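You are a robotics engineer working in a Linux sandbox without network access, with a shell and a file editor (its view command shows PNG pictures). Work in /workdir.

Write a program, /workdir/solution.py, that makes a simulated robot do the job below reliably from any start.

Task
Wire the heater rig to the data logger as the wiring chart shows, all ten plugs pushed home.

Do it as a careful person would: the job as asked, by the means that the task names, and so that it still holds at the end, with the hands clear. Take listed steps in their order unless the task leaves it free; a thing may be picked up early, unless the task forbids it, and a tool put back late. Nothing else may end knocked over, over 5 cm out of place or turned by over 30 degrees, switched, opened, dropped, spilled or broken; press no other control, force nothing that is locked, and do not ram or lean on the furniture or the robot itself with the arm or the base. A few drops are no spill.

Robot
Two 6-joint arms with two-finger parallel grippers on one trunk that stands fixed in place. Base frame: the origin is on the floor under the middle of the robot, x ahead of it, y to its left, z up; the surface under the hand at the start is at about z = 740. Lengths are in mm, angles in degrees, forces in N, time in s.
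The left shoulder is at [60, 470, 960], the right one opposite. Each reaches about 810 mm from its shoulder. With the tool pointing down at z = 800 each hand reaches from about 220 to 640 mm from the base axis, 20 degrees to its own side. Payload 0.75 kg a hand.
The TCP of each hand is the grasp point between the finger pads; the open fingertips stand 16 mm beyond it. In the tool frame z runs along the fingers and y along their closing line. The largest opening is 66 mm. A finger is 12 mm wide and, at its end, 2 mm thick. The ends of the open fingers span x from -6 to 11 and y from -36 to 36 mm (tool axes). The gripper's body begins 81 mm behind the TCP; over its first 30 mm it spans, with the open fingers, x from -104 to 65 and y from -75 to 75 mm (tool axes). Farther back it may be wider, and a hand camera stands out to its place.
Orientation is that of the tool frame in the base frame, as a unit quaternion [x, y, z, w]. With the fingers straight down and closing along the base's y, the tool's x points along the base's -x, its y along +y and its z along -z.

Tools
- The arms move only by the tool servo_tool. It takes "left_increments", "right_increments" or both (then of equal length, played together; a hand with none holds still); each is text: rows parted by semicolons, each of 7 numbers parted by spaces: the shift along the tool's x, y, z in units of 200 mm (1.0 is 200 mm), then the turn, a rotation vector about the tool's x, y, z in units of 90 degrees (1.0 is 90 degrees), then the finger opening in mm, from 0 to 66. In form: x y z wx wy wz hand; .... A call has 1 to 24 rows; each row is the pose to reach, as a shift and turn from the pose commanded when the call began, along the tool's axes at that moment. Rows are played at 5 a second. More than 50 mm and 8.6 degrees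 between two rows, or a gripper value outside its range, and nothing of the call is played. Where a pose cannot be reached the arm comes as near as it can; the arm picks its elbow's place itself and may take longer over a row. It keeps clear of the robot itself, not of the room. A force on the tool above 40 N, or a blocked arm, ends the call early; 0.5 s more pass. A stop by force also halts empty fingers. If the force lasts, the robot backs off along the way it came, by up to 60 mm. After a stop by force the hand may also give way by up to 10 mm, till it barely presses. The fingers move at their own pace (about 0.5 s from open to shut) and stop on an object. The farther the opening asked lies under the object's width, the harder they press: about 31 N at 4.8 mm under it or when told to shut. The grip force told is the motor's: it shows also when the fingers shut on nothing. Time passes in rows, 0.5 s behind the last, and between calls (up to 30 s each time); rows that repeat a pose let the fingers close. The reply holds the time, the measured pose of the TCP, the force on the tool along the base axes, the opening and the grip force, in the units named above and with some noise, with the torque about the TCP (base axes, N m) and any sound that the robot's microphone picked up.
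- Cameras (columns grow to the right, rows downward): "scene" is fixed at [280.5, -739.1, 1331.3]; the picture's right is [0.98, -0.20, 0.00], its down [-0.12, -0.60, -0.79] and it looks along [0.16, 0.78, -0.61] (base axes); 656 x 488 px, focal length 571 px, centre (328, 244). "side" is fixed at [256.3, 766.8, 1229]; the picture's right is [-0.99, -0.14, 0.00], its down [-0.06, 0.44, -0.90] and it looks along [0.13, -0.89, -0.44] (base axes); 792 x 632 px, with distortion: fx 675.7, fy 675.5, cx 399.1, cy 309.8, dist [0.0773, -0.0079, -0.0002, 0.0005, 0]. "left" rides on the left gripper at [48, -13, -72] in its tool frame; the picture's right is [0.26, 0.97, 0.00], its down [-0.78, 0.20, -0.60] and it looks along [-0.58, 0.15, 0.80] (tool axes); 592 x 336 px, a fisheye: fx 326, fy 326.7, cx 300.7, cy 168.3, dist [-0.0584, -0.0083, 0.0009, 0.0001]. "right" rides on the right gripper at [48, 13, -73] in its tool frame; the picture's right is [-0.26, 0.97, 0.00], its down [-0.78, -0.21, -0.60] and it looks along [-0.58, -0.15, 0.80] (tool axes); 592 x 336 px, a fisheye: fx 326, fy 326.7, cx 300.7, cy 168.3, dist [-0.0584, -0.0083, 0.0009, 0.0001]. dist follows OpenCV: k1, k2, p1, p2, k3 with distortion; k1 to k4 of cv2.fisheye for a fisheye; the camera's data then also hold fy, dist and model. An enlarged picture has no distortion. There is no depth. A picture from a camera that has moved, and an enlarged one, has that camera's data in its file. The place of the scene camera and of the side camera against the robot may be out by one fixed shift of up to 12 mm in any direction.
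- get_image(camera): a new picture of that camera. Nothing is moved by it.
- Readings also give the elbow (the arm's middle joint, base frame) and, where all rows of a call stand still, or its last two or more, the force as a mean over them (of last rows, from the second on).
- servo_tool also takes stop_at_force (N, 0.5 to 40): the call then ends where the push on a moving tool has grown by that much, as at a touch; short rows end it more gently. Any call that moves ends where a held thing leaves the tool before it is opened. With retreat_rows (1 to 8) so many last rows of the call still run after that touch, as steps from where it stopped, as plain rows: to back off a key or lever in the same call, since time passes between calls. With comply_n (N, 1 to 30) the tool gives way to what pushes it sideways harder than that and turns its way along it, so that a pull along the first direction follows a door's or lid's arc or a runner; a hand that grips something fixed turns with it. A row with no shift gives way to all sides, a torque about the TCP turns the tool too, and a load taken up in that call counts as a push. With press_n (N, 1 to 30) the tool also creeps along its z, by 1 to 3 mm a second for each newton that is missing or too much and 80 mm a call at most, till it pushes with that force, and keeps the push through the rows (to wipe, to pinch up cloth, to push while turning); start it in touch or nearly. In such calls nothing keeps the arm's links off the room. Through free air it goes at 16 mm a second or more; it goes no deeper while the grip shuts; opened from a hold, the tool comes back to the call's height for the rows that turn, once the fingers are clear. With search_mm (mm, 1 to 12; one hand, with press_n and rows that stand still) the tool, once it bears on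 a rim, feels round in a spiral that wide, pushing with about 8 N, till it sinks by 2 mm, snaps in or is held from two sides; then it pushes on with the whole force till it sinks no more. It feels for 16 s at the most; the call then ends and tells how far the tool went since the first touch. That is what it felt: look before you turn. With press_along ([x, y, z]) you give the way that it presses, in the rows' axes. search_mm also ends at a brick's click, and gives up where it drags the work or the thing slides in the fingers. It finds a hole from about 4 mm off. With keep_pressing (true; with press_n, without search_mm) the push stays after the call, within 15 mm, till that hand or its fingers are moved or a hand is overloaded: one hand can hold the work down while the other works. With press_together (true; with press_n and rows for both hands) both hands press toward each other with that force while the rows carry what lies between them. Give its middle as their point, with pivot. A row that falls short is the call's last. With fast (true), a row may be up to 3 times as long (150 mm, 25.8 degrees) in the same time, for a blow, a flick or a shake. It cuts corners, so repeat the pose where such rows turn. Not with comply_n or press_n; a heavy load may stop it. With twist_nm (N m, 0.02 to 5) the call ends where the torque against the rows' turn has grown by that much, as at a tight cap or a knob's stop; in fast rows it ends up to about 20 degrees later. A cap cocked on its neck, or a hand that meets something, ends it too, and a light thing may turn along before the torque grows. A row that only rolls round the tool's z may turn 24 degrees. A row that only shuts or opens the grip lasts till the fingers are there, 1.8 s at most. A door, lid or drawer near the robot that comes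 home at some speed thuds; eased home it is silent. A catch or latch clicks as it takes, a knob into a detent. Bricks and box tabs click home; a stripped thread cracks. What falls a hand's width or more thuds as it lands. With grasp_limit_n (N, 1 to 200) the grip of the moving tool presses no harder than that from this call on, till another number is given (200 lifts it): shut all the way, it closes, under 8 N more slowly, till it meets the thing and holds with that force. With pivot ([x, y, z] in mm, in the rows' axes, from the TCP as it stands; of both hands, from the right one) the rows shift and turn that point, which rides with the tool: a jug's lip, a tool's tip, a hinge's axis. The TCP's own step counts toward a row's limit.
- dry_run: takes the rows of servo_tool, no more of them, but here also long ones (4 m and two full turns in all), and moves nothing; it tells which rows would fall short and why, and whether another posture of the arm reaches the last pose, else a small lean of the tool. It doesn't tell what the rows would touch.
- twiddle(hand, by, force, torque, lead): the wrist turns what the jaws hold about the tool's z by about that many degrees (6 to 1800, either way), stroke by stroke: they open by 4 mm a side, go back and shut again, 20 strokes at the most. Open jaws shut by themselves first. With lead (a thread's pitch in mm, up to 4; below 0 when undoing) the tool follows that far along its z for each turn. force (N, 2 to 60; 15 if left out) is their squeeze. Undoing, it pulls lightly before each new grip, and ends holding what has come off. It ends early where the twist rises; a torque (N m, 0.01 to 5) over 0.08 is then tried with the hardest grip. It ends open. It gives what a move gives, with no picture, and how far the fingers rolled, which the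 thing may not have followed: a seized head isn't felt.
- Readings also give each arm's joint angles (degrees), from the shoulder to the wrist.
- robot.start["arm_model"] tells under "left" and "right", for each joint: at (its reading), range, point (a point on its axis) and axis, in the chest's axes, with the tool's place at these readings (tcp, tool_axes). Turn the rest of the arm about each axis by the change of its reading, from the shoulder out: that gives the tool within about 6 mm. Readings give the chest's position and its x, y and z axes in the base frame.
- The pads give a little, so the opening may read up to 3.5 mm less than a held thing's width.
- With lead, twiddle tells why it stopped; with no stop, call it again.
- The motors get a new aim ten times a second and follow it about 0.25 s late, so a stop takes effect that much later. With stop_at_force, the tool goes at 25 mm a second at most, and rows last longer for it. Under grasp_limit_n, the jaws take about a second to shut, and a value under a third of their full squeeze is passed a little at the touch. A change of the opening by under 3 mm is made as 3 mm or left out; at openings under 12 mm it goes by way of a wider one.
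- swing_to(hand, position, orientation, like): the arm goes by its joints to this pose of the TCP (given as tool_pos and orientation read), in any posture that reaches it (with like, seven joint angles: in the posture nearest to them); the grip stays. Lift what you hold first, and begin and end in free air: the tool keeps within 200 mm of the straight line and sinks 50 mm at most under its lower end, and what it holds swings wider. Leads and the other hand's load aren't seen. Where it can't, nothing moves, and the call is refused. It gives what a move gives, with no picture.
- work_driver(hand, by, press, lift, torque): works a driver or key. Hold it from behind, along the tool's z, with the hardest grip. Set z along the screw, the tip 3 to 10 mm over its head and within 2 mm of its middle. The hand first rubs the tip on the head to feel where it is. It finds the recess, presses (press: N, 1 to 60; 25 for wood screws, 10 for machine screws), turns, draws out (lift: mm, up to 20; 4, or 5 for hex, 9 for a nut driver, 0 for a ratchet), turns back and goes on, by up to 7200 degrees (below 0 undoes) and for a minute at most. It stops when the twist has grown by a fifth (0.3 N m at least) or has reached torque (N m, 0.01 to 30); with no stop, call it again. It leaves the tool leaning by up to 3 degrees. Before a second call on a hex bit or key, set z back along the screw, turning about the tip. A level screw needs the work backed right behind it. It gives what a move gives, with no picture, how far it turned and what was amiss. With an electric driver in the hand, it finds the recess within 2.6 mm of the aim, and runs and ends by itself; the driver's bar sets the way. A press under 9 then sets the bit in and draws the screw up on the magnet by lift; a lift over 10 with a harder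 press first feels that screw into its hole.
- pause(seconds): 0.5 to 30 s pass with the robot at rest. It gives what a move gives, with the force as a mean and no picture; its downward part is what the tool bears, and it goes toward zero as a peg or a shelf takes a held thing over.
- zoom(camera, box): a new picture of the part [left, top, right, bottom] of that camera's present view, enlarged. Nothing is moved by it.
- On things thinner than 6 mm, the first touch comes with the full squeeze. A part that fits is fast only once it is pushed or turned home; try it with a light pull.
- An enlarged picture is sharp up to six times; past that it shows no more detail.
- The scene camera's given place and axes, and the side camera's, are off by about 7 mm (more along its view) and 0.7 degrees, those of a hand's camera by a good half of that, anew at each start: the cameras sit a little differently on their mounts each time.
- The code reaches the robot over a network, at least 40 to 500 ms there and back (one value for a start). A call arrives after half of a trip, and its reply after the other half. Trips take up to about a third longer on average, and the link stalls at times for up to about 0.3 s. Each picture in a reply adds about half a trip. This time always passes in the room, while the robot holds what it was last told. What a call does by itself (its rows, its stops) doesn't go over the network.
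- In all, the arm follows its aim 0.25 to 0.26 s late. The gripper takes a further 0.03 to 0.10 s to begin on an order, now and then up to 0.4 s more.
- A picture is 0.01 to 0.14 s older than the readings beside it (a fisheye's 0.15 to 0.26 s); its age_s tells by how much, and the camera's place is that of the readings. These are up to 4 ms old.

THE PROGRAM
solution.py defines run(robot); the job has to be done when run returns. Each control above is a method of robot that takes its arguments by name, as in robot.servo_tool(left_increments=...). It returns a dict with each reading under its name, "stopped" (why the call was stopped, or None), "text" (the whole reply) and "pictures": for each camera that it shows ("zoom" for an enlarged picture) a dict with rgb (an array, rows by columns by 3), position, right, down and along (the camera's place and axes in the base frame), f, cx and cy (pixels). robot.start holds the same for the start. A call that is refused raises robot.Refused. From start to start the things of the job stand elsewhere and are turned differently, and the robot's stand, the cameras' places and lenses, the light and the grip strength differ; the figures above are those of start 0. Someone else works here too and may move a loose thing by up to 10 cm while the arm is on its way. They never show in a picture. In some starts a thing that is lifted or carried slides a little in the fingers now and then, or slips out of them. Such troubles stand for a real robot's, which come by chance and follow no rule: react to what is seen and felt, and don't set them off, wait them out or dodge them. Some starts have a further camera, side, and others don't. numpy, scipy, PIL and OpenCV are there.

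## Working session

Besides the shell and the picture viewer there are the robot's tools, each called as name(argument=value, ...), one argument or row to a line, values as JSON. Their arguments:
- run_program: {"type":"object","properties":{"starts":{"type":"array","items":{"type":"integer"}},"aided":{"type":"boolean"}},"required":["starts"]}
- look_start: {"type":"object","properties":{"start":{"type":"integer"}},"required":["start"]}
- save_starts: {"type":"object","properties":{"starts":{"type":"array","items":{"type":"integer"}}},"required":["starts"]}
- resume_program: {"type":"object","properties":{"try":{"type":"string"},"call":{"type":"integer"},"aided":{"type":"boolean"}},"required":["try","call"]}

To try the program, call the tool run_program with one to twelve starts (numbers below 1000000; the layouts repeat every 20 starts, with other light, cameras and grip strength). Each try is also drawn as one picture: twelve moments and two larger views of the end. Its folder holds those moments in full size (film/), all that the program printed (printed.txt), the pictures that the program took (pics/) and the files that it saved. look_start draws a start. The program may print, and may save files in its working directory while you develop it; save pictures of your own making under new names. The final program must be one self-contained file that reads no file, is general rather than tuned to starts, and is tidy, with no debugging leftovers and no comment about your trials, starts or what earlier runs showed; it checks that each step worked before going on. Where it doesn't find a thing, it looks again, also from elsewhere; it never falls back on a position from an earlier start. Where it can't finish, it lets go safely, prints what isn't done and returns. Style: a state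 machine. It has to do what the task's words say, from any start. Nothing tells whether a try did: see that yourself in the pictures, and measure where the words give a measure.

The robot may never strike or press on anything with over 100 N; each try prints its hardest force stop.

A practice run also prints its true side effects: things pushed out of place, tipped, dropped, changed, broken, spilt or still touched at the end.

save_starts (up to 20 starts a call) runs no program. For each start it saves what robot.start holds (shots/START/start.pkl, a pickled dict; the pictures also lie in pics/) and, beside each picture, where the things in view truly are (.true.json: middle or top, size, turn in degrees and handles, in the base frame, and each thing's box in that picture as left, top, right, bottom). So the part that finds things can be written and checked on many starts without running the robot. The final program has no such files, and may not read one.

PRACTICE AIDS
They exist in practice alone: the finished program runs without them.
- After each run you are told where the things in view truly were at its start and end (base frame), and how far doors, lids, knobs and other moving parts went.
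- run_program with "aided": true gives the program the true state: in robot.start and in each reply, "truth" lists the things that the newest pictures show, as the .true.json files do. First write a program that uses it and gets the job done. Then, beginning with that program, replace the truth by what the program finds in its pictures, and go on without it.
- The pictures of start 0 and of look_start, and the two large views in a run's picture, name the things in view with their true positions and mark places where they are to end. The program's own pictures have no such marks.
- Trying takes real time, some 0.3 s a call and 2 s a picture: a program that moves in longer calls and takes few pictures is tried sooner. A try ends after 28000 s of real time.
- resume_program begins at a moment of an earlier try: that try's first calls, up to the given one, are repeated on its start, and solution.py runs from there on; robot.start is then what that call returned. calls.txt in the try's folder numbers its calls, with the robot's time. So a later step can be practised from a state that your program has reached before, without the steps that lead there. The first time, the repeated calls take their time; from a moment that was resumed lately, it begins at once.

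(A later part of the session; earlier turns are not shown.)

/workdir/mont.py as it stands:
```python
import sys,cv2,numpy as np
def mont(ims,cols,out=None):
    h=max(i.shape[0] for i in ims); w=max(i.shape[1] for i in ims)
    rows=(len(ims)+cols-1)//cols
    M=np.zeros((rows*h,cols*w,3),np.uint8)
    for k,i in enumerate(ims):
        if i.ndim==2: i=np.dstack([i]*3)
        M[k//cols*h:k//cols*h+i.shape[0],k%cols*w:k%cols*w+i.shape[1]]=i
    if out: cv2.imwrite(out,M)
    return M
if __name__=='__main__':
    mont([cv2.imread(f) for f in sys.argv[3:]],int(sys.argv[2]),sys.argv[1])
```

View /workdir/v/a.png

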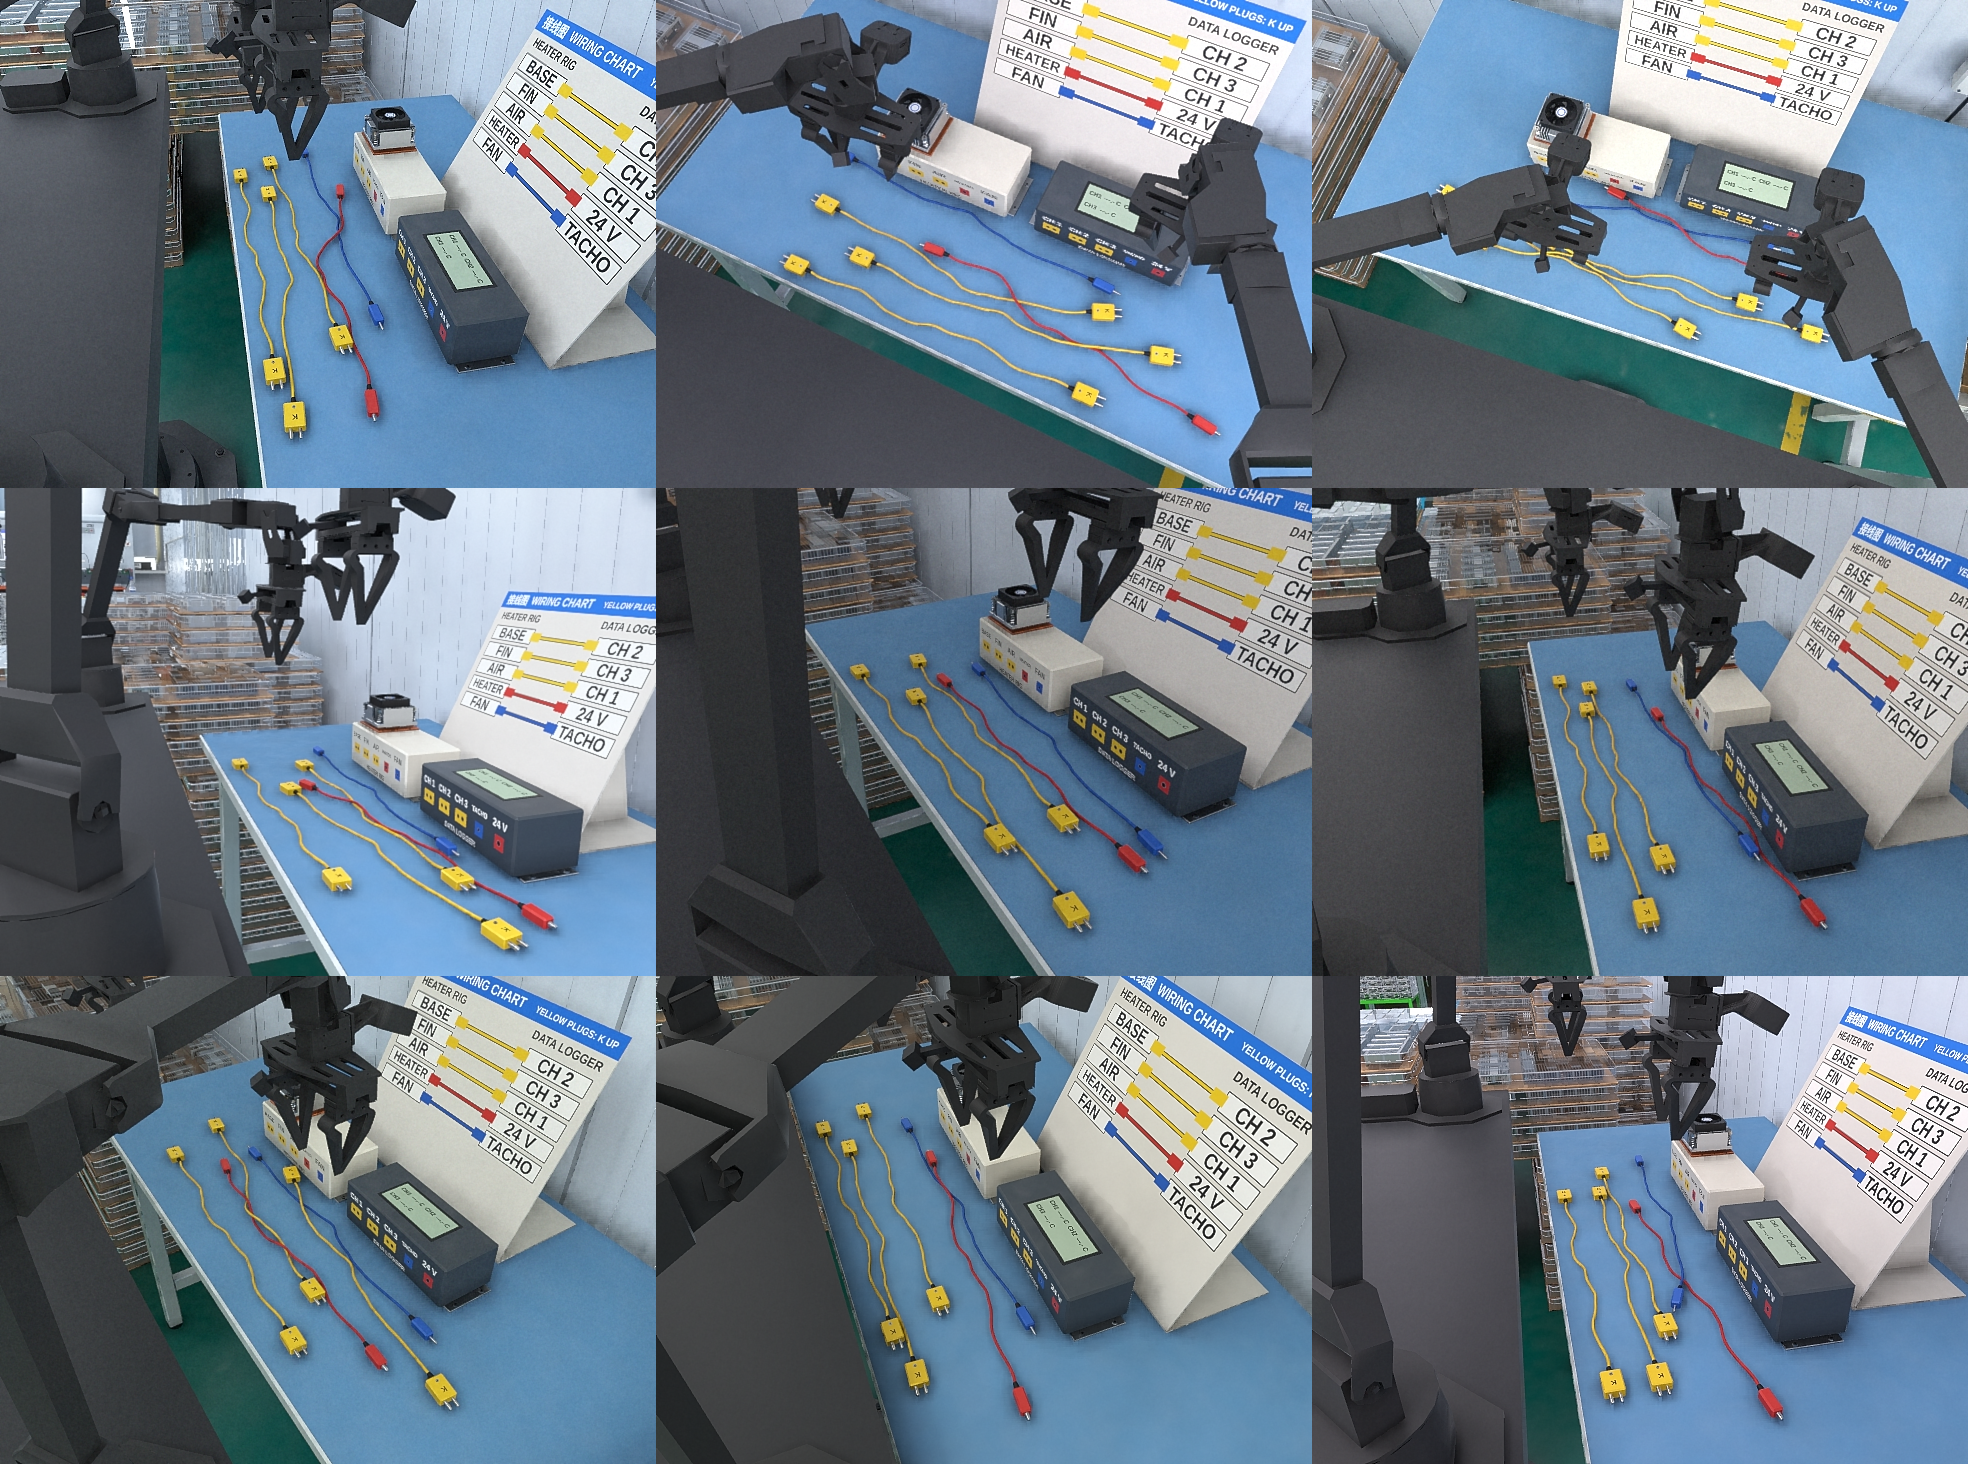

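View /workdir/v/b.png

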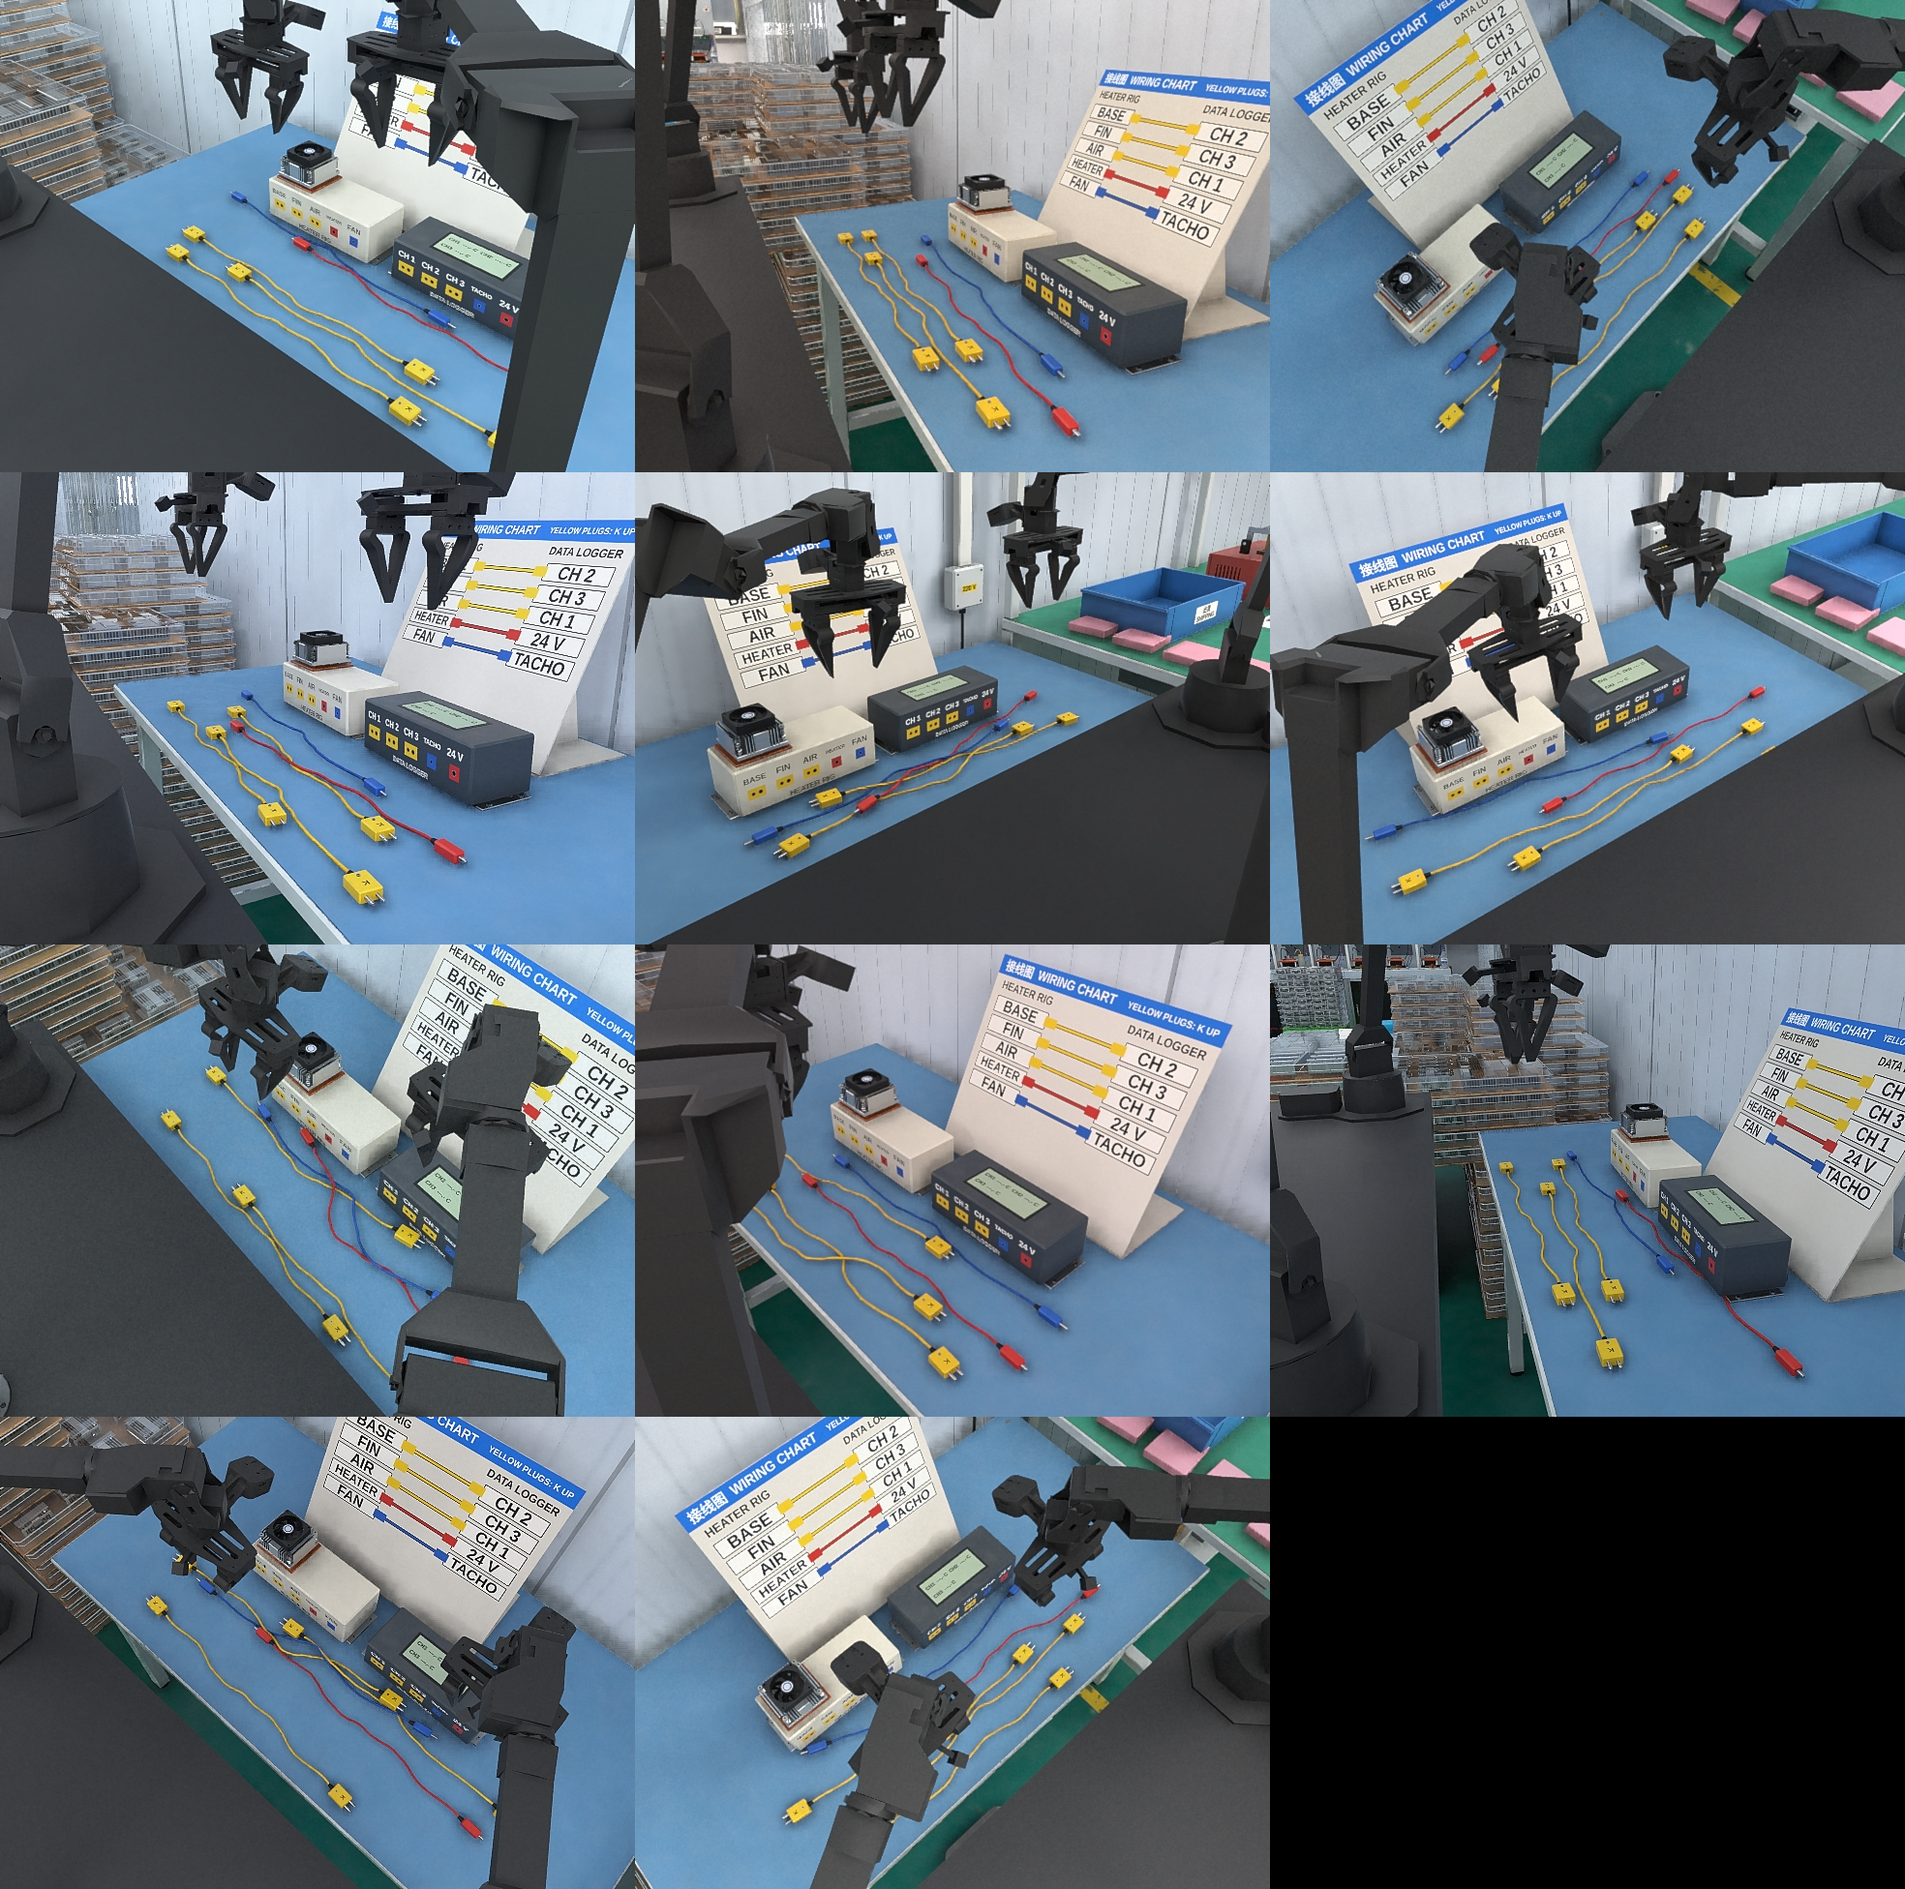

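```bash
cd /workdir; python3 -c "
import pickle,json,glob,numpy as np
for s in range(20):
    d=pickle.load(open(f'shots/{s}/start.pkl','rb'))
    T={}
    for f in glob.glob(f'shots/{s}/pics/*.true.json'):
        for t in json.load(open(f))['things']:
            T[(t['name'],tuple(t['centre']))]=t
    print(s,list(d['pictures']),d['left_tool_pos'],d['right_tool_pos'],d['chest position'],d['arm_model']['left']['point'][1], {c:(p['rgb'].shape[:2],p['f'],p.get('model')) for c,p in d['pictures'].items()}, d['pictures']['scene']['position'])
    print('   ',' '.join(f'{n[0]}({c[0]:.0f},{c[1]:.0f},{c[2]:.0f};{t[\"yaw\"]:.0f})' for (n,c),t in sorted(T.items()) if 'plug' in n), set(n for n,c in T)-{'thermocouple lead','thermocouple plug','heater lead','heater plug','fan lead','fan plug'})
"
```

```text
0 ['scene', 'right', 'left', 'side'] [343.4, 82.7, 981.2] [350.3, -227.9, 1070.4] [0.0, -0.1, 960.0] [60.0, 470.0, 0.0] {'scene': ((488, 656), 571.1, None), 'right': ((336, 592), 326.0, 'fisheye'), 'left': ((336, 592), 326.0, 'fisheye'), 'side': ((632, 792), 675.7, 'radial')} [ 280.5 -739.1 1331.3]
    f(450,315,746;2) f(471,-184,746;-178) h(425,-328,746;173) h(491,147,746;-10) t(312,242,746;0) t(315,-257,746;-180) t(330,-330,746;175) t(358,167,746;1) t(375,280,746;4) t(412,-217,746;-176) set()
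1 ['scene', 'right', 'left', 'side'] [344.4, 81.1, 1039.4] [410.9, -317.6, 1004.5] [-0.1, 0.3, 960.0] [60.0, 470.0, 0.0] {'scene': ((488, 656), 668.7, None), 'right': ((336, 592), 326.0, 'fisheye'), 'left': ((336, 592), 326.0, 'fisheye'), 'side': ((632, 792), 720.1, 'radial')} [   8.1 -260.2 1746.8]
    f(444,-243,746;176) f(480,255,746;-4) h(305,-451,746;171) h(385,30,746;3) t(265,218,746;1) t(271,-281,746;-179) t(322,130,746;0) t(376,-363,746;-164) t(382,232,746;-3) t(403,-258,746;-157) {'wiring chart'}
2 ['scene', 'right', 'left', 'side'] [340.7, 93.3, 981.0] [345.4, -235.0, 1073.4] [-0.2, 0.1, 960.0] [60.0, 470.0, 0.0] {'scene': ((488, 656), 604.5, None), 'right': ((336, 592), 326.0, 'fisheye'), 'left': ((336, 592), 326.0, 'fisheye'), 'side': ((632, 792), 772.9, 'radial')} [ 139.2  -90.5 1793.7]
    f(482,278,746;3) f(513,-221,746;-177) h(450,-419,746;173) h(528,68,746;-11) t(323,-127,746;168) t(361,276,746;1) t(383,-339,746;-179) t(402,-217,746;-178) t(404,157,747;-14) t(430,361,746;-12) set()
3 ['scene', 'right', 'left', 'side'] [344.3, 79.4, 981.4] [357.0, -217.4, 1058.6] [0.0, 0.1, 959.8] [60.0, 470.0, 0.0] {'scene': ((488, 656), 622.2, None), 'right': ((336, 592), 326.0, 'fisheye'), 'left': ((336, 592), 326.0, 'fisheye'), 'side': ((632, 792), 733.4, 'radial')} [ 103.5 -857.1 1085.7]
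    f(492,309,746;2) f(507,-191,746;-178) h(406,107,746;21) h(509,-376,746;-172) t(320,264,746;2) t(337,-234,746;-178) t(373,98,746;12) t(435,220,746;7) t(454,-394,746;-171) t(473,-277,746;-176) {'wiring chart'}
4 ['scene', 'right', 'left', 'side'] [266.5, 114.0, 1071.3] [383.3, -248.1, 1043.0] [0.1, 0.1, 960.0] [60.0, 470.0, 0.0] {'scene': ((488, 656), 624.1, None), 'right': ((336, 592), 326.0, 'fisheye'), 'left': ((336, 592), 326.0, 'fisheye'), 'side': ((632, 792), 844.9, 'radial')} [  50.6 -725.8 1248.7]
    f(479,-312,746;177) f(509,187,746;-3) h(438,175,746;4) h(443,-321,746;-179) t(319,275,746;1) t(328,-224,746;-179) t(340,-353,746;176) t(373,145,746;-4) t(414,-228,746;178) t(428,269,746;-10) set()
5 ['scene', 'right', 'left', 'side'] [335.0, 112.5, 981.8] [406.8, -252.6, 1020.1] [-0.1, 0.1, 960.1] [60.0, 470.0, 0.0] {'scene': ((488, 656), 614.2, None), 'right': ((336, 592), 326.0, 'fisheye'), 'left': ((336, 592), 326.0, 'fisheye'), 'side': ((632, 792), 739.2, 'radial')} [ 227.8 -794.8 1282.1]
    f(464,265,746;5) f(511,-233,746;-175) h(484,137,746;6) h(540,-355,746;-174) t(319,-187,746;179) t(329,312,746;-1) t(353,-313,746;179) t(364,185,746;-1) t(382,270,746;2) t(395,-228,746;-178) {'wiring chart'}
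6 ['scene', 'right', 'left', 'side'] [282.0, 61.9, 1045.5] [368.2, -285.1, 1049.3] [-0.0, 0.3, 960.0] [60.0, 470.0, 0.0] {'scene': ((488, 656), 616.0, None), 'right': ((336, 592), 326.0, 'fisheye'), 'left': ((336, 592), 326.0, 'fisheye'), 'side': ((632, 792), 844.9, 'radial')} [  99.1 -757.6 1416.3]
    f(492,141,746;0) f(494,-358,746;-180) h(413,-361,746;179) h(428,132,746;-13) t(334,-281,746;177) t(364,217,746;-3) t(404,-217,746;178) t(452,-446,746;175) t(472,270,746;-8) t(518,47,747;-16) set()
7 ['scene', 'right', 'left', 'side'] [334.1, 116.5, 1051.1] [338.2, -245.5, 1085.5] [0.1, 0.0, 960.1] [60.0, 470.0, 0.0] {'scene': ((488, 656), 609.6, None), 'right': ((336, 592), 326.0, 'fisheye'), 'left': ((336, 592), 326.0, 'fisheye'), 'side': ((632, 792), 844.9, 'radial')} [ 181.6 -697.5 1430.9]
    f(377,252,746;3) f(402,-247,746;-177) h(346,-358,746;175) h(389,135,747;-4) t(226,-201,746;180) t(227,298,746;0) t(237,-276,746;176) t(260,222,746;-3) t(300,-170,746;179) t(312,329,746;-1) {'wiring chart'}
8 ['scene', 'right', 'left', 'side'] [274.9, 89.7, 1052.5] [370.9, -191.7, 1019.7] [-0.1, 0.0, 960.1] [60.0, 470.0, 0.0] {'scene': ((488, 656), 584.6, None), 'right': ((336, 592), 326.0, 'fisheye'), 'left': ((336, 592), 326.0, 'fisheye'), 'side': ((632, 792), 696.1, 'radial')} [ 191.6 -825.3 1252.3]
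    f(390,-178,747;157) f(439,316,746;-2) h(388,109,746;6) h(442,-383,746;-174) t(266,178,746;1) t(275,-321,746;-179) t(331,-321,746;180) t(333,178,746;0) t(351,268,746;1) t(361,-231,746;-179) {'wiring chart'}
9 ['scene', 'right', 'left', 'side'] [341.1, 92.2, 1038.4] [298.0, -190.6, 1100.0] [0.2, -0.0, 960.0] [60.0, 470.0, 0.0] {'scene': ((488, 656), 670.4, None), 'right': ((336, 592), 326.0, 'fisheye'), 'left': ((336, 592), 326.0, 'fisheye'), 'side': ((632, 792), 844.9, 'radial')} [-232.5 -534.8 1388.2]
    f(454,-173,746;177) f(485,326,746;-4) h(431,-377,746;177) h(453,118,746;-3) t(273,-243,746;178) t(286,255,746;-1) t(315,-363,746;179) t(322,136,746;-1) t(342,-216,746;-180) t(342,283,746;0) {'wiring chart'}
10 ['scene', 'right', 'left', 'side'] [336.8, 106.7, 1011.2] [316.7, -157.4, 1054.3] [0.0, -0.1, 960.0] [60.0, 470.0, 0.0] {'scene': ((488, 656), 594.1, None), 'right': ((336, 592), 326.0, 'fisheye'), 'left': ((336, 592), 326.0, 'fisheye'), 'side': ((632, 792), 642.8, 'radial')} [  95.3 -777.  1132.5]
    f(467,-251,746;177) f(494,248,746;-3) h(420,-349,746;177) h(446,146,746;-3) t(331,-174,746;178) t(350,325,746;-2) t(358,-305,746;179) t(370,193,746;-1) t(389,-178,746;179) t(398,321,746;-1) set()
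11 ['scene', 'right', 'left', 'side'] [339.5, 96.5, 981.3] [298.3, -190.4, 1110.6] [-0.1, 0.0, 960.0] [60.0, 470.0, 0.0] {'scene': ((488, 656), 560.3, None), 'right': ((336, 592), 326.0, 'fisheye'), 'left': ((336, 592), 326.0, 'fisheye'), 'side': ((632, 792), 724.4, 'radial')} [ 167.9  219.1 1692.5]
    f(470,219,746;0) f(474,-281,746;-180) h(431,-324,746;179) h(440,172,746;-1) t(317,236,746;1) t(325,-263,746;-179) t(384,192,746;1) t(389,-307,746;-179) t(406,-212,746;180) t(410,287,746;0) set()
12 ['scene', 'right', 'left', 'side'] [347.5, 61.1, 1010.2] [447.9, -334.4, 1003.0] [-0.1, -0.0, 960.0] [60.0, 470.0, 0.0] {'scene': ((488, 656), 661.9, None), 'right': ((336, 592), 326.0, 'fisheye'), 'left': ((336, 592), 326.0, 'fisheye'), 'side': ((632, 792), 728.3, 'radial')} [  52.7 -873.2 1071.3]
    f(467,-243,746;177) f(491,256,746;-3) h(403,77,746;1) h(446,-417,746;-178) t(321,-254,746;173) t(333,-434,746;177) t(347,244,746;-2) t(362,64,746;-3) t(409,-342,746;177) t(432,157,746;-3) {'wiring chart'}
13 ['scene', 'right', 'left', 'side'] [350.3, 38.4, 980.0] [323.6, -315.5, 1014.9] [-0.2, -0.0, 959.8] [60.0, 470.0, 0.0] {'scene': ((488, 656), 625.8, None), 'right': ((336, 592), 326.0, 'fisheye'), 'left': ((336, 592), 326.0, 'fisheye'), 'side': ((632, 792), 844.9, 'radial')} [-301.7  435.2 1283.1]
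    f(374,184,746;1) f(397,-310,746;-167) h(341,34,749;13) h(452,-449,746;-167) t(240,-272,746;178) t(255,227,746;-2) t(327,163,746;8) t(331,-424,746;173) t(361,-328,746;179) t(396,69,747;-11) {'wiring chart'}
14 ['scene', 'right', 'left', 'side'] [335.3, 109.0, 981.4] [372.2, -188.9, 1019.0] [0.0, -0.0, 960.1] [60.0, 470.0, 0.0] {'scene': ((488, 656), 642.3, None), 'right': ((336, 592), 326.0, 'fisheye'), 'left': ((336, 592), 326.0, 'fisheye'), 'side': ((632, 792), 728.4, 'radial')} [-258.5  422.4 1502.3]
    f(376,-164,746;171) f(456,329,746;-9) h(350,85,746;2) h(367,-410,746;-178) t(216,204,746;1) t(223,-295,746;-179) t(283,175,746;2) t(299,-324,746;-178) t(320,-168,746;-174) t(344,330,746;-5) {'wiring chart'}
15 ['scene', 'right', 'left', 'side'] [283.7, 55.6, 1042.7] [346.9, -233.9, 1085.6] [0.0, 0.0, 960.3] [60.0, 470.0, 0.0] {'scene': ((488, 656), 670.4, None), 'right': ((336, 592), 326.0, 'fisheye'), 'left': ((336, 592), 326.0, 'fisheye'), 'side': ((632, 792), 725.9, 'radial')} [ -26.4 -454.3 1661.1]
    f(385,-258,747;-160) f(405,218,746;-13) h(333,-348,746;171) h(427,119,746;-13) t(228,-188,746;176) t(241,-408,746;177) t(261,310,746;-4) t(264,90,746;-3) t(389,350,746;1) t(421,-144,746;-167) {'wiring chart'}
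16 ['scene', 'right', 'left', 'side'] [331.6, 121.7, 981.9] [263.3, -119.9, 1086.4] [0.1, 0.0, 959.9] [60.0, 470.0, 0.0] {'scene': ((488, 656), 618.0, None), 'right': ((336, 592), 326.0, 'fisheye'), 'left': ((336, 592), 326.0, 'fisheye'), 'side': ((632, 792), 713.0, 'radial')} [  53.  -653.  1384.9]
    f(503,162,746;0) f(506,-338,746;-180) h(419,-346,746;179) h(427,149,746;-1) t(329,263,746;-5) t(350,-295,746;177) t(366,197,746;-2) t(395,-213,746;-177) t(415,361,746;9) t(483,-133,746;-179) set()
17 ['scene', 'right', 'left', 'side'] [331.8, 122.4, 1007.9] [302.4, -183.0, 1070.8] [-0.2, 0.1, 960.1] [60.0, 470.0, 0.0] {'scene': ((488, 656), 618.8, None), 'right': ((336, 592), 326.0, 'fisheye'), 'left': ((336, 592), 326.0, 'fisheye'), 'side': ((632, 792), 726.1, 'radial')} [ 200.2 -905.7 1189.5]
    f(467,302,746;3) f(498,-197,746;-177) h(510,61,746;5) h(554,-433,746;-175) t(320,263,746;2) t(338,-236,746;-178) t(364,-368,746;178) t(383,130,746;-2) t(404,-243,746;177) t(429,255,746;-3) set()
18 ['scene', 'right', 'left', 'side'] [330.4, 127.6, 1047.2] [428.9, -273.7, 1011.4] [-0.1, -0.2, 960.0] [60.0, 470.0, 0.0] {'scene': ((488, 656), 615.1, None), 'right': ((336, 592), 326.0, 'fisheye'), 'left': ((336, 592), 326.0, 'fisheye'), 'side': ((632, 792), 779.3, 'radial')} [  91.9 -267.5 1755.4]
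    f(400,275,746;1) f(457,-216,747;-171) h(379,-377,746;178) h(400,118,746;-1) t(272,-186,746;176) t(306,312,746;-4) t(408,344,746;8) t(435,-409,746;179) t(447,89,746;3) t(463,-140,749;-176) {'wiring chart'}
19 ['scene', 'right', 'left', 'side'] [281.6, 63.9, 1049.6] [342.1, -239.7, 1028.6] [-0.1, -0.1, 960.0] [60.0, 470.0, 0.0] {'scene': ((488, 656), 575.6, None), 'right': ((336, 592), 326.0, 'fisheye'), 'left': ((336, 592), 326.0, 'fisheye'), 'side': ((632, 792), 733.1, 'radial')} [ 131.5  136.4 1735.8]
    f(466,-326,746;-172) f(473,164,746;-20) h(361,-429,746;175) h(399,62,746;-4) t(274,-252,746;179) t(282,247,746;-1) t(317,147,746;2) t(334,-352,746;-178) t(355,-235,746;-174) t(405,252,746;-7) {'wiring chart'}
```

```bash
cd /workdir; python3 mont.py v/a.png 3 shots/{0,1,2,3,4,5}/pics/000_left.png shots/{0,1,2,3,4,5}/pics/000_right.png
```

```text
(no output)
```

View /workdir/v/a.png

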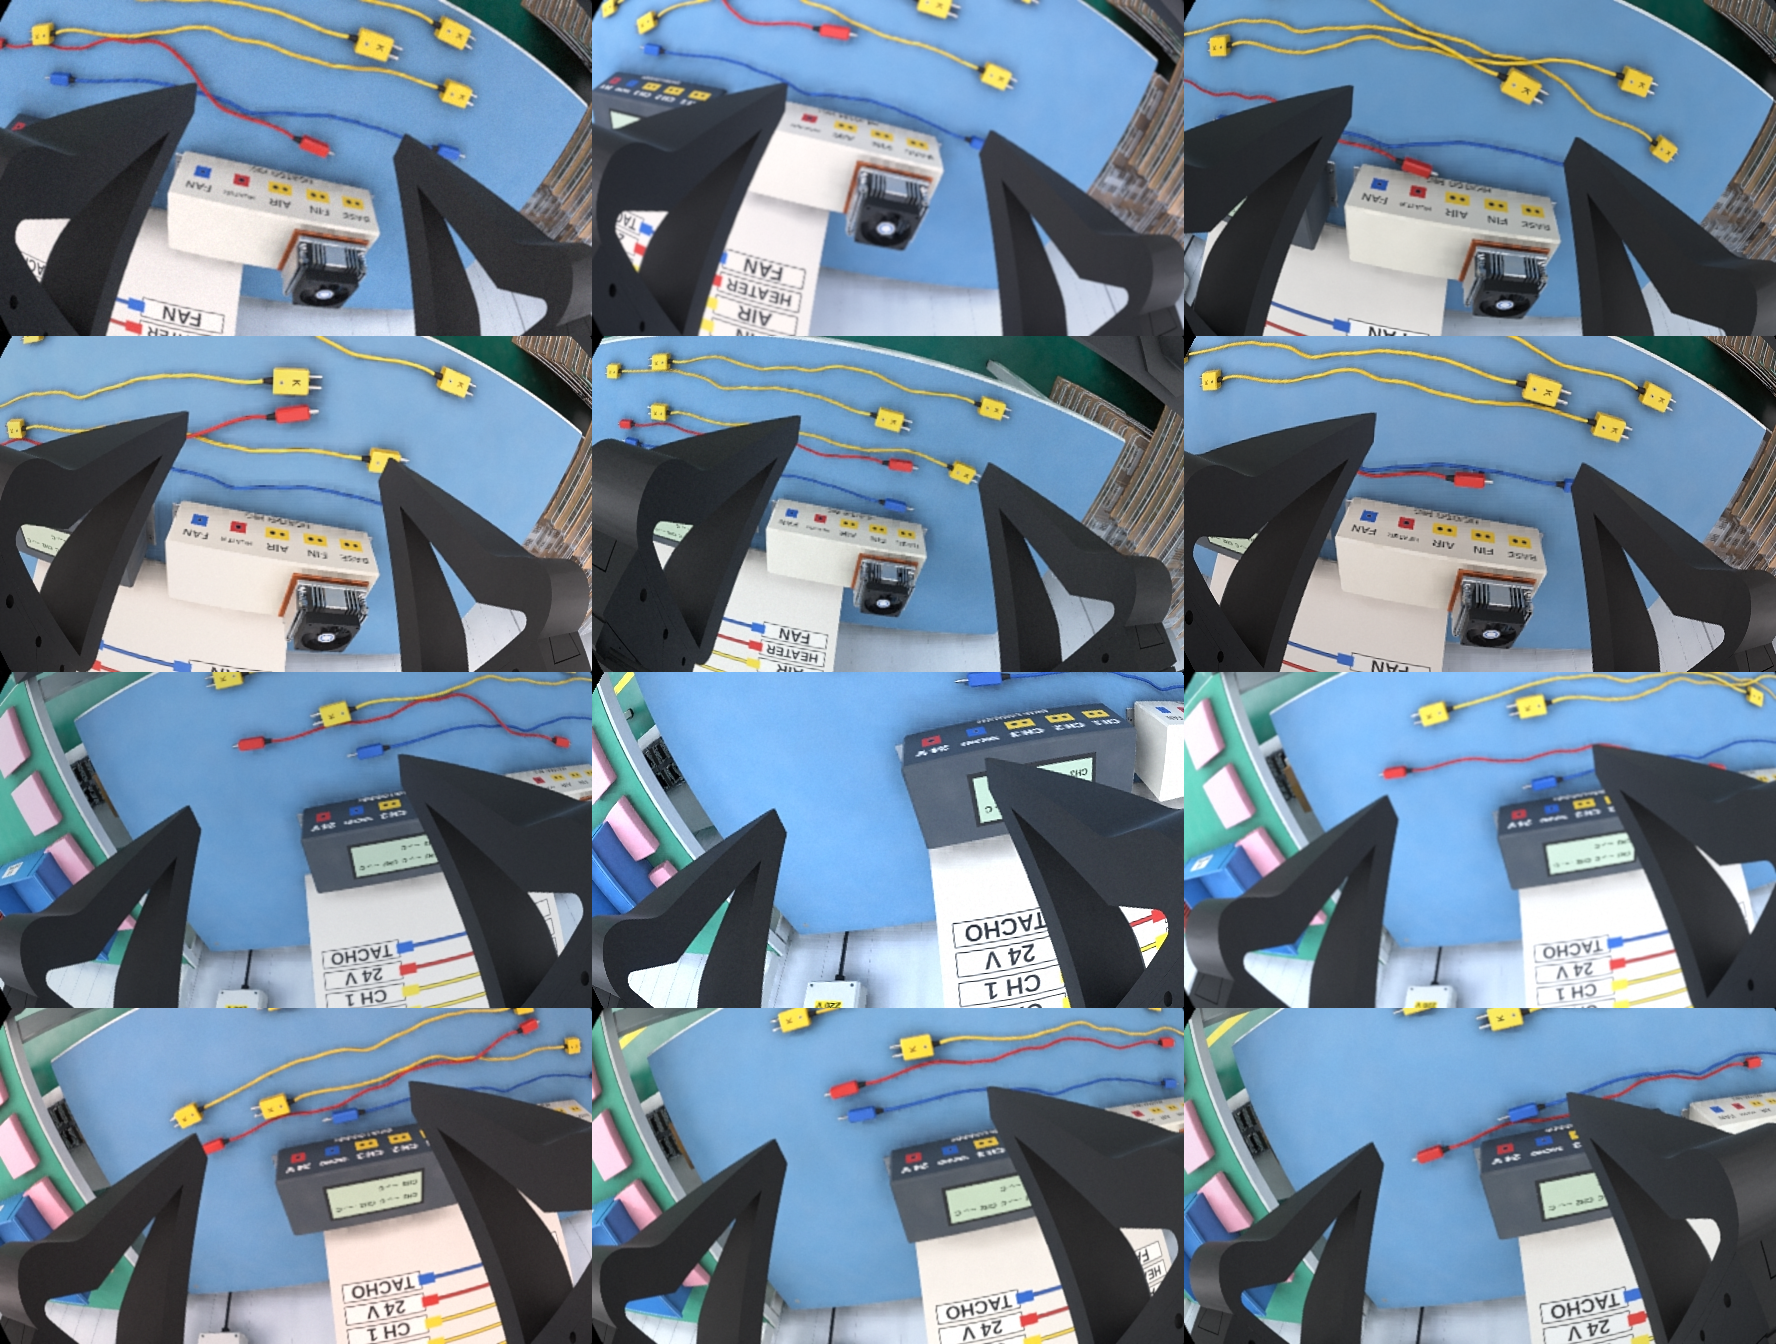

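```bash
cd /workdir; cat > solution.py <<'E'
import numpy as np, time, pickle, os
from scipy.spatial.transform import Rotation as Rot
def pose(r,h): return np.array(r[h+'_tool_pos'],float), Rot.from_quat(r[h+'_orientation'])
def aim(yaw,tilt):
    return Rot.from_euler('z',yaw,degrees=True)*Rot.from_euler('y',180-tilt,degrees=True)
def run(robot):
    print(os.getcwd(), [m for m in dir(robot) if not m.startswith('_')])
    r=robot.start
    cmd={h:pose(r,h) for h in('left','right')}
    def go(h,p,R,gap,hold=0,**k):
        p0,R0=cmd[h]; p=np.array(p,float)
        d=R0.inv().apply(p-p0); w=(R0.inv()*R).as_rotvec(degrees=True)
        n=int(max(1,np.ceil(np.linalg.norm(d)/30),np.ceil(np.linalg.norm(w)/6)))
        rows=[np.r_[d*i/n/200,w*i/n/90,gap] for i in range(1,n+1)]; rows+=[rows[-1]]*hold
        t=time.time()
        r=robot.servo_tool(**{h+'_increments':';'.join(' '.join('%.5f'%v for v in x) for x in rows)},**k)
        cmd[h]=(p,R); q,Q=pose(r,h)
        print(h,'t %.1f'%(time.time()-t),list(r['pictures']),'err',np.round(q-p,1),np.round((Q*R.inv()).as_rotvec(degrees=True),2),r[h+'_wrist_force'],r['stopped'],r['clock'])
        return r
    r=go('left',[440,140,860],aim(0,30),66)
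    print(r['text']); print(r.keys())
    r=go('right',[440,-140,860],aim(0,30),66)
    t=time.time(); z=robot.zoom(camera='left',box=[150,60,450,300]); print(time.time()-t,z['text'],{k:(v if k!='rgb' else v.shape) for k,v in z['pictures']['zoom'].items()})
    t=time.time(); z=robot.zoom(camera='right',box=[150,60,450,300]); print(time.time()-t)
    t=time.time(); z=robot.get_image(camera='right'); print(time.time()-t,z['text'])
    t=time.time(); z=robot.pause(seconds=0.5); print(time.time()-t,z['text'])
    r=go('left',[470,140,800],aim(0,30),30)
    z=robot.zoom(camera='left',box=[150,60,450,300])
    r=go('right',[470,-140,800],aim(0,30),30)
    z=robot.zoom(camera='right',box=[150,60,450,300])
    z=robot.zoom(camera='scene',box=[240,100,500,330])
    z=robot.zoom(camera='side',box=[300,470,460,590])
    for i in range(6): go('left',[470,140+i,800],aim(0,30),30)
    for i in range(6): go('left',[470,144-i,800],aim(0,30),30)
    print(robot.dry_run(left_increments='0 0 0.1 0 0 0 30; 0 0 3 0 0 0 30')['text'])
E
```

```text
(no output)
```

run_program(
  starts=[0],
  aided=true,
)

```text
start 0: the program ran to its end; ended at 19 s after 25 calls; force stops 0; side effects: none; picture: runs/002_start0/film.png
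truly, at the start (base frame, mm): thermocouple lead middle [314.0, -8.0, 742.0]; thermocouple plug middle [312.0, 242.0, 746.0], turned 0.0 degrees; thermocouple plug middle [315.0, -257.0, 746.0], turned -180.0 degrees; thermocouple lead middle [350.0, -82.0, 742.0]; thermocouple plug middle [358.0, 167.0, 746.0], turned 1.0 degrees; thermocouple plug middle [330.0, -330.0, 746.0], turned 175.0 degrees; thermocouple lead middle [395.0, 32.0, 742.0]; thermocouple plug middle [375.0, 280.0, 746.0], turned 4.0 degrees; thermocouple plug middle [412.0, -217.0, 746.0], turned -176.0 degrees; heater lead middle [438.0, -86.0, 743.0]; heater plug middle [491.0, 147.0, 746.0], turned -10.0 degrees; heater plug middle [425.0, -328.0, 746.0], turned 173.0 degrees; fan lead middle [459.0, 65.0, 742.0]; fan plug middle [450.0, 315.0, 746.0], turned 2.0 degrees; fan plug middle [471.0, -184.0, 746.0], turned -178.0 degrees
truly, at the end (base frame, mm): thermocouple lead middle [314.0, -8.0, 742.0]; thermocouple plug middle [312.0, 242.0, 746.0], turned 0.0 degrees; thermocouple plug middle [315.0, -257.0, 746.0], turned -180.0 degrees; thermocouple lead middle [350.0, -82.0, 742.0]; thermocouple plug middle [358.0, 167.0, 746.0], turned 1.0 degrees; thermocouple plug middle [330.0, -330.0, 746.0], turned 175.0 degrees; thermocouple lead middle [395.0, 32.0, 742.0]; thermocouple plug middle [375.0, 280.0, 746.0], turned 4.0 degrees; thermocouple plug middle [412.0, -217.0, 746.0], turned -176.0 degrees; heater lead middle [438.0, -86.0, 743.0]; heater plug middle [491.0, 147.0, 746.0], turned -10.0 degrees; heater plug middle [425.0, -328.0, 746.0], turned 173.0 degrees; fan lead middle [459.0, 65.0, 742.0]; fan plug middle [450.0, 315.0, 746.0], turned 2.0 degrees; fan plug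 middle [471.0, -184.0, 746.0], turned -178.0 degrees; wiring chart middle [748.0, -107.0, 906.0], turned -88.0 degrees
] [1.2, 0.0, 2.8] None 4.3
1.0157833099365234 1.67 times; it has an f, cx and cy of its own {'position': array([360.9, 123. , 904.6]), 'right': array([-0.2186,  0.9654, -0.1427]), 'down': array([0.3692, 0.2172, 0.9036]), 'along': array([ 0.9033,  0.1448, -0.4038]), 'f': 543.5, 'cx': 297.5, 'cy': 270.0, 'age_s': 0.174, 'rgb': (592, 592, 3)}
0.9227449893951416
0.9308717250823975 taken
0.6377642154693604 clock: 5.8
left_tool_pos: [439.3, 135.7, 866.0]
left_orientation: [0.0, 0.965, -0.006, 0.261]
left_wrist_force: [-0.4, -1.4, 2.9]
left_mean force: [0.54, -1.09, 2.45]
left_torque: [0.06, 0.04, 0.01]
left_finger_gap: 66.0
left_finger_force: 0.2
left_joint angles: [50.0, 25.6, 0.0, 98.0, -35.3, 40.9, 73.9]
left_elbow: [177.9, 329.1, 1205.1]
right_tool_pos: [443.1, -141.0, 863.9]
right_orientation: [0.003, 0.965, 0.002, 0.261]
right_wrist_force: [0.7, -0.3, 1.2]
right_mean force: [0.78, 0.12, 2.13]
right_torque: [0.02, 0.05, 0.02]
right_finger_gap: 66.0
right_finger_force: 0.1
right_joint angles: [49.3, 25.9, 0.0, 98.1, -35.6, 40.9, 73.9]
right_elbow: [180.0, -330.1, 1204.0]
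chest position: [0.0, -0.1, 960.0]
chest axes: [[1.0, 0.0, 0.0], [0.0, 1.0, 0.0], [0.0, 0.0, 1.0]]
left t 1.0 [] err [-3.9 -0.2  3.3] [-0.1   0.45 -0.5 ] [-4.4, 4.2, 2.0] None 6.9
right t 0.8 [] err [-3.  -0.6  0.9] [-0.34  0.2   0.38] [-4.5, -3.9, 1.3] None 8.3
left t 0.5 [] err [-3.2 -0.8  3.5] [-0.24  0.45 -0.42] [-3.3, 3.5, 1.3] None 9.4
left t 0.5 [] err [-3.  -1.8  3.5] [-0.24  0.45 -0.42] [-3.9, 3.2, 2.1] None 10.2
left t 0.5 [] err [-2.7 -3.2  3.6] [-0.35  0.34 -0.45] [-1.5, 1.7, 1.3] None 11.0
left t 0.8 [] err [-1.8 -3.9  3.7] [-0.46  0.2  -0.48] [-2.2, 1.2, 2.7] None 11.8
left t 0.4 [] err [-0.7 -4.1  3.6] [-0.49  0.09 -0.37] [-0.3, -0.1, 2.1] None 12.6
left t 0.4 [] err [-0.2 -5.   3.6] [-0.63 -0.02 -0.29] [1.8, -1.4, 0.7] None 13.4
left t 0.4 [] err [-0.2 -3.6  3.4] [-0.55 -0.02 -0.15] [0.5, 0.0, 1.0] None 14.2
left t 0.5 [] err [-0.4 -2.4  3.2] [-0.55 -0.02 -0.15] [-0.9, -0.4, 1.4] None 15.3
left t 0.5 [] err [-0.4 -0.6  2.9] [-0.33  0.09 -0.09] [-2.5, 3.3, 1.4] None 16.1
left t 0.8 [] err [-0.5  0.6  2.8] [-0.36  0.09  0.02] [-2.3, 3.5, 1.1] None 16.9
left t 0.5 [] err [-0.5  1.7  2.8] [-0.25  0.2   0.05] [-4.1, 4.8, 1.4] None 17.7
left t 0.5 [] err [0.3 1.9 2.3] [-0.31  0.2   0.27] [-3.7, 5.9, 2.2] None 18.5
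left hand would fall short: row 2 (row 2: joint 2 at its end (1 is at the shoulder); short by 404.0 mm and 0.0 degrees; no clear posture reaches the last pose from here)
```

```bash
cd /workdir; ls runs/002_start0 runs/002_start0/*/; head -30 runs/002_start0/printed.txt; head -12 runs/002_start0/calls.txt; python3 mont.py v/a.png 3 runs/002_start0/pics/*zoom*.png
```

```text
runs/002_start0:
calls.txt
film
film.png
pics
printed.txt
solution.py

runs/002_start0/film/:
00_0s.png
01_0s.png
02_6s.png
03_6s.png
04_6s.png
05_11s.png
06_11s.png
07_16s.png
08_16s.png
09_16s.png
10_19s.png
11_19s.png

runs/002_start0/pics/:
000_left.json
000_left.png
000_right.json
000_right.png
000_scene.json
000_scene.png
000_side.json
000_side.png
003_zoom.json
003_zoom.png
004_zoom.json
004_zoom.png
005_right.json
005_right.png
009_zoom.json
009_zoom.png
011_zoom.json
011_zoom.png
012_zoom.json
012_zoom.png
013_zoom.json
013_zoom.png
/workdir/runs/002_start0 ['Refused', 'start']
left t 1.2 [] err [-0.9 -5.   7.2] [-0.83 -0.27  0.01] [0.0, -0.5, 1.8] None 1.8
clock: 1.8
left_tool_pos: [439.1, 135.0, 867.2]
left_orientation: [-0.002, 0.965, -0.007, 0.261]
left_wrist_force: [0.0, -0.5, 1.8]
left_torque: [-0.01, 0.05, -0.01]
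left_finger_gap: 66.0
left_finger_force: 0.1
left_joint angles: [50.0, 25.6, 0.0, 97.8, -34.9, 41.1, 73.8]
left_elbow: [177.9, 329.9, 1205.0]
right_tool_pos: [350.8, -227.5, 1070.3]
right_orientation: [-0.002, 1.0, -0.005, -0.007]
right_wrist_force: [1.7, 1.9, 1.0]
right_torque: [0.03, 0.09, 0.0]
right_finger_gap: 66.0
right_finger_force: 0.1
right_joint angles: [39.8, 4.4, 0.0, 82.7, 0.1, 93.9, 39.6]
right_elbow: [123.0, -417.1, 1255.0]
left joints allow a turn about the tool's z of: [250.0, -100.0]
chest position: [0.0, -0.1, 960.0]
chest axes: [[1.0, 0.0, 0.0], [0.0, 1.0, 0.0], [0.0, 0.0, 1.0]]
dict_keys(['stopped', 'text', 'clock', 'left_tool_pos', 'left_orientation', 'left_wrist_force', 'left_torque', 'left_finger_gap', 'left_finger_force', 'left_joint angles', 'left_elbow', 'right_tool_pos', 'right_orientation', 'right_wrist_force', 'right_torque', 'right_finger_gap', 'right_finger_force', 'right_joint angles', 'right_elbow', "left joints allow a turn about the tool's z of", 'chest position', 'chest axes', 'truth', 'pictures'])
right t 1.4 [] err [ 3.4 -1.3  4.8] [ 0.45 -0.27 -0.35] [1.2, 0.0, 2.8] None 4.3
1.0157833099365234 1.67 times; it has an f, cx and cy of its own {'position': array([360.9, 123. , 904.6]), 'right': array([-0.2186,  0.9654, -0.1427]), 'down': array([0.3692, 0.2172, 0.9036]), 'along': array([ 0.9033,  0.1448, -0.4038]), 'f': 543.5, 'cx': 297.5, 'cy': 270.0, 'age_s': 0.174, 'rgb': (592, 592, 3)}
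0.9227449893951416
0.9308717250823975 taken
0.6377642154693604 clock: 5.8
left_tool_pos: [439.3, 135.7, 866.0]
left_orientation: [0.0, 0.965, -0.006, 0.261]
1 1.8 s servo_tool
2 4.3 s servo_tool
3 4.4 s zoom
4 4.5 s zoom
5 4.6 s get_image
6 5.8 s pause
7 6.9 s servo_tool
8 7.0 s zoom
9 8.3 s servo_tool
10 8.3 s zoom
11 8.5 s zoom
12 8.6 s zoom
```

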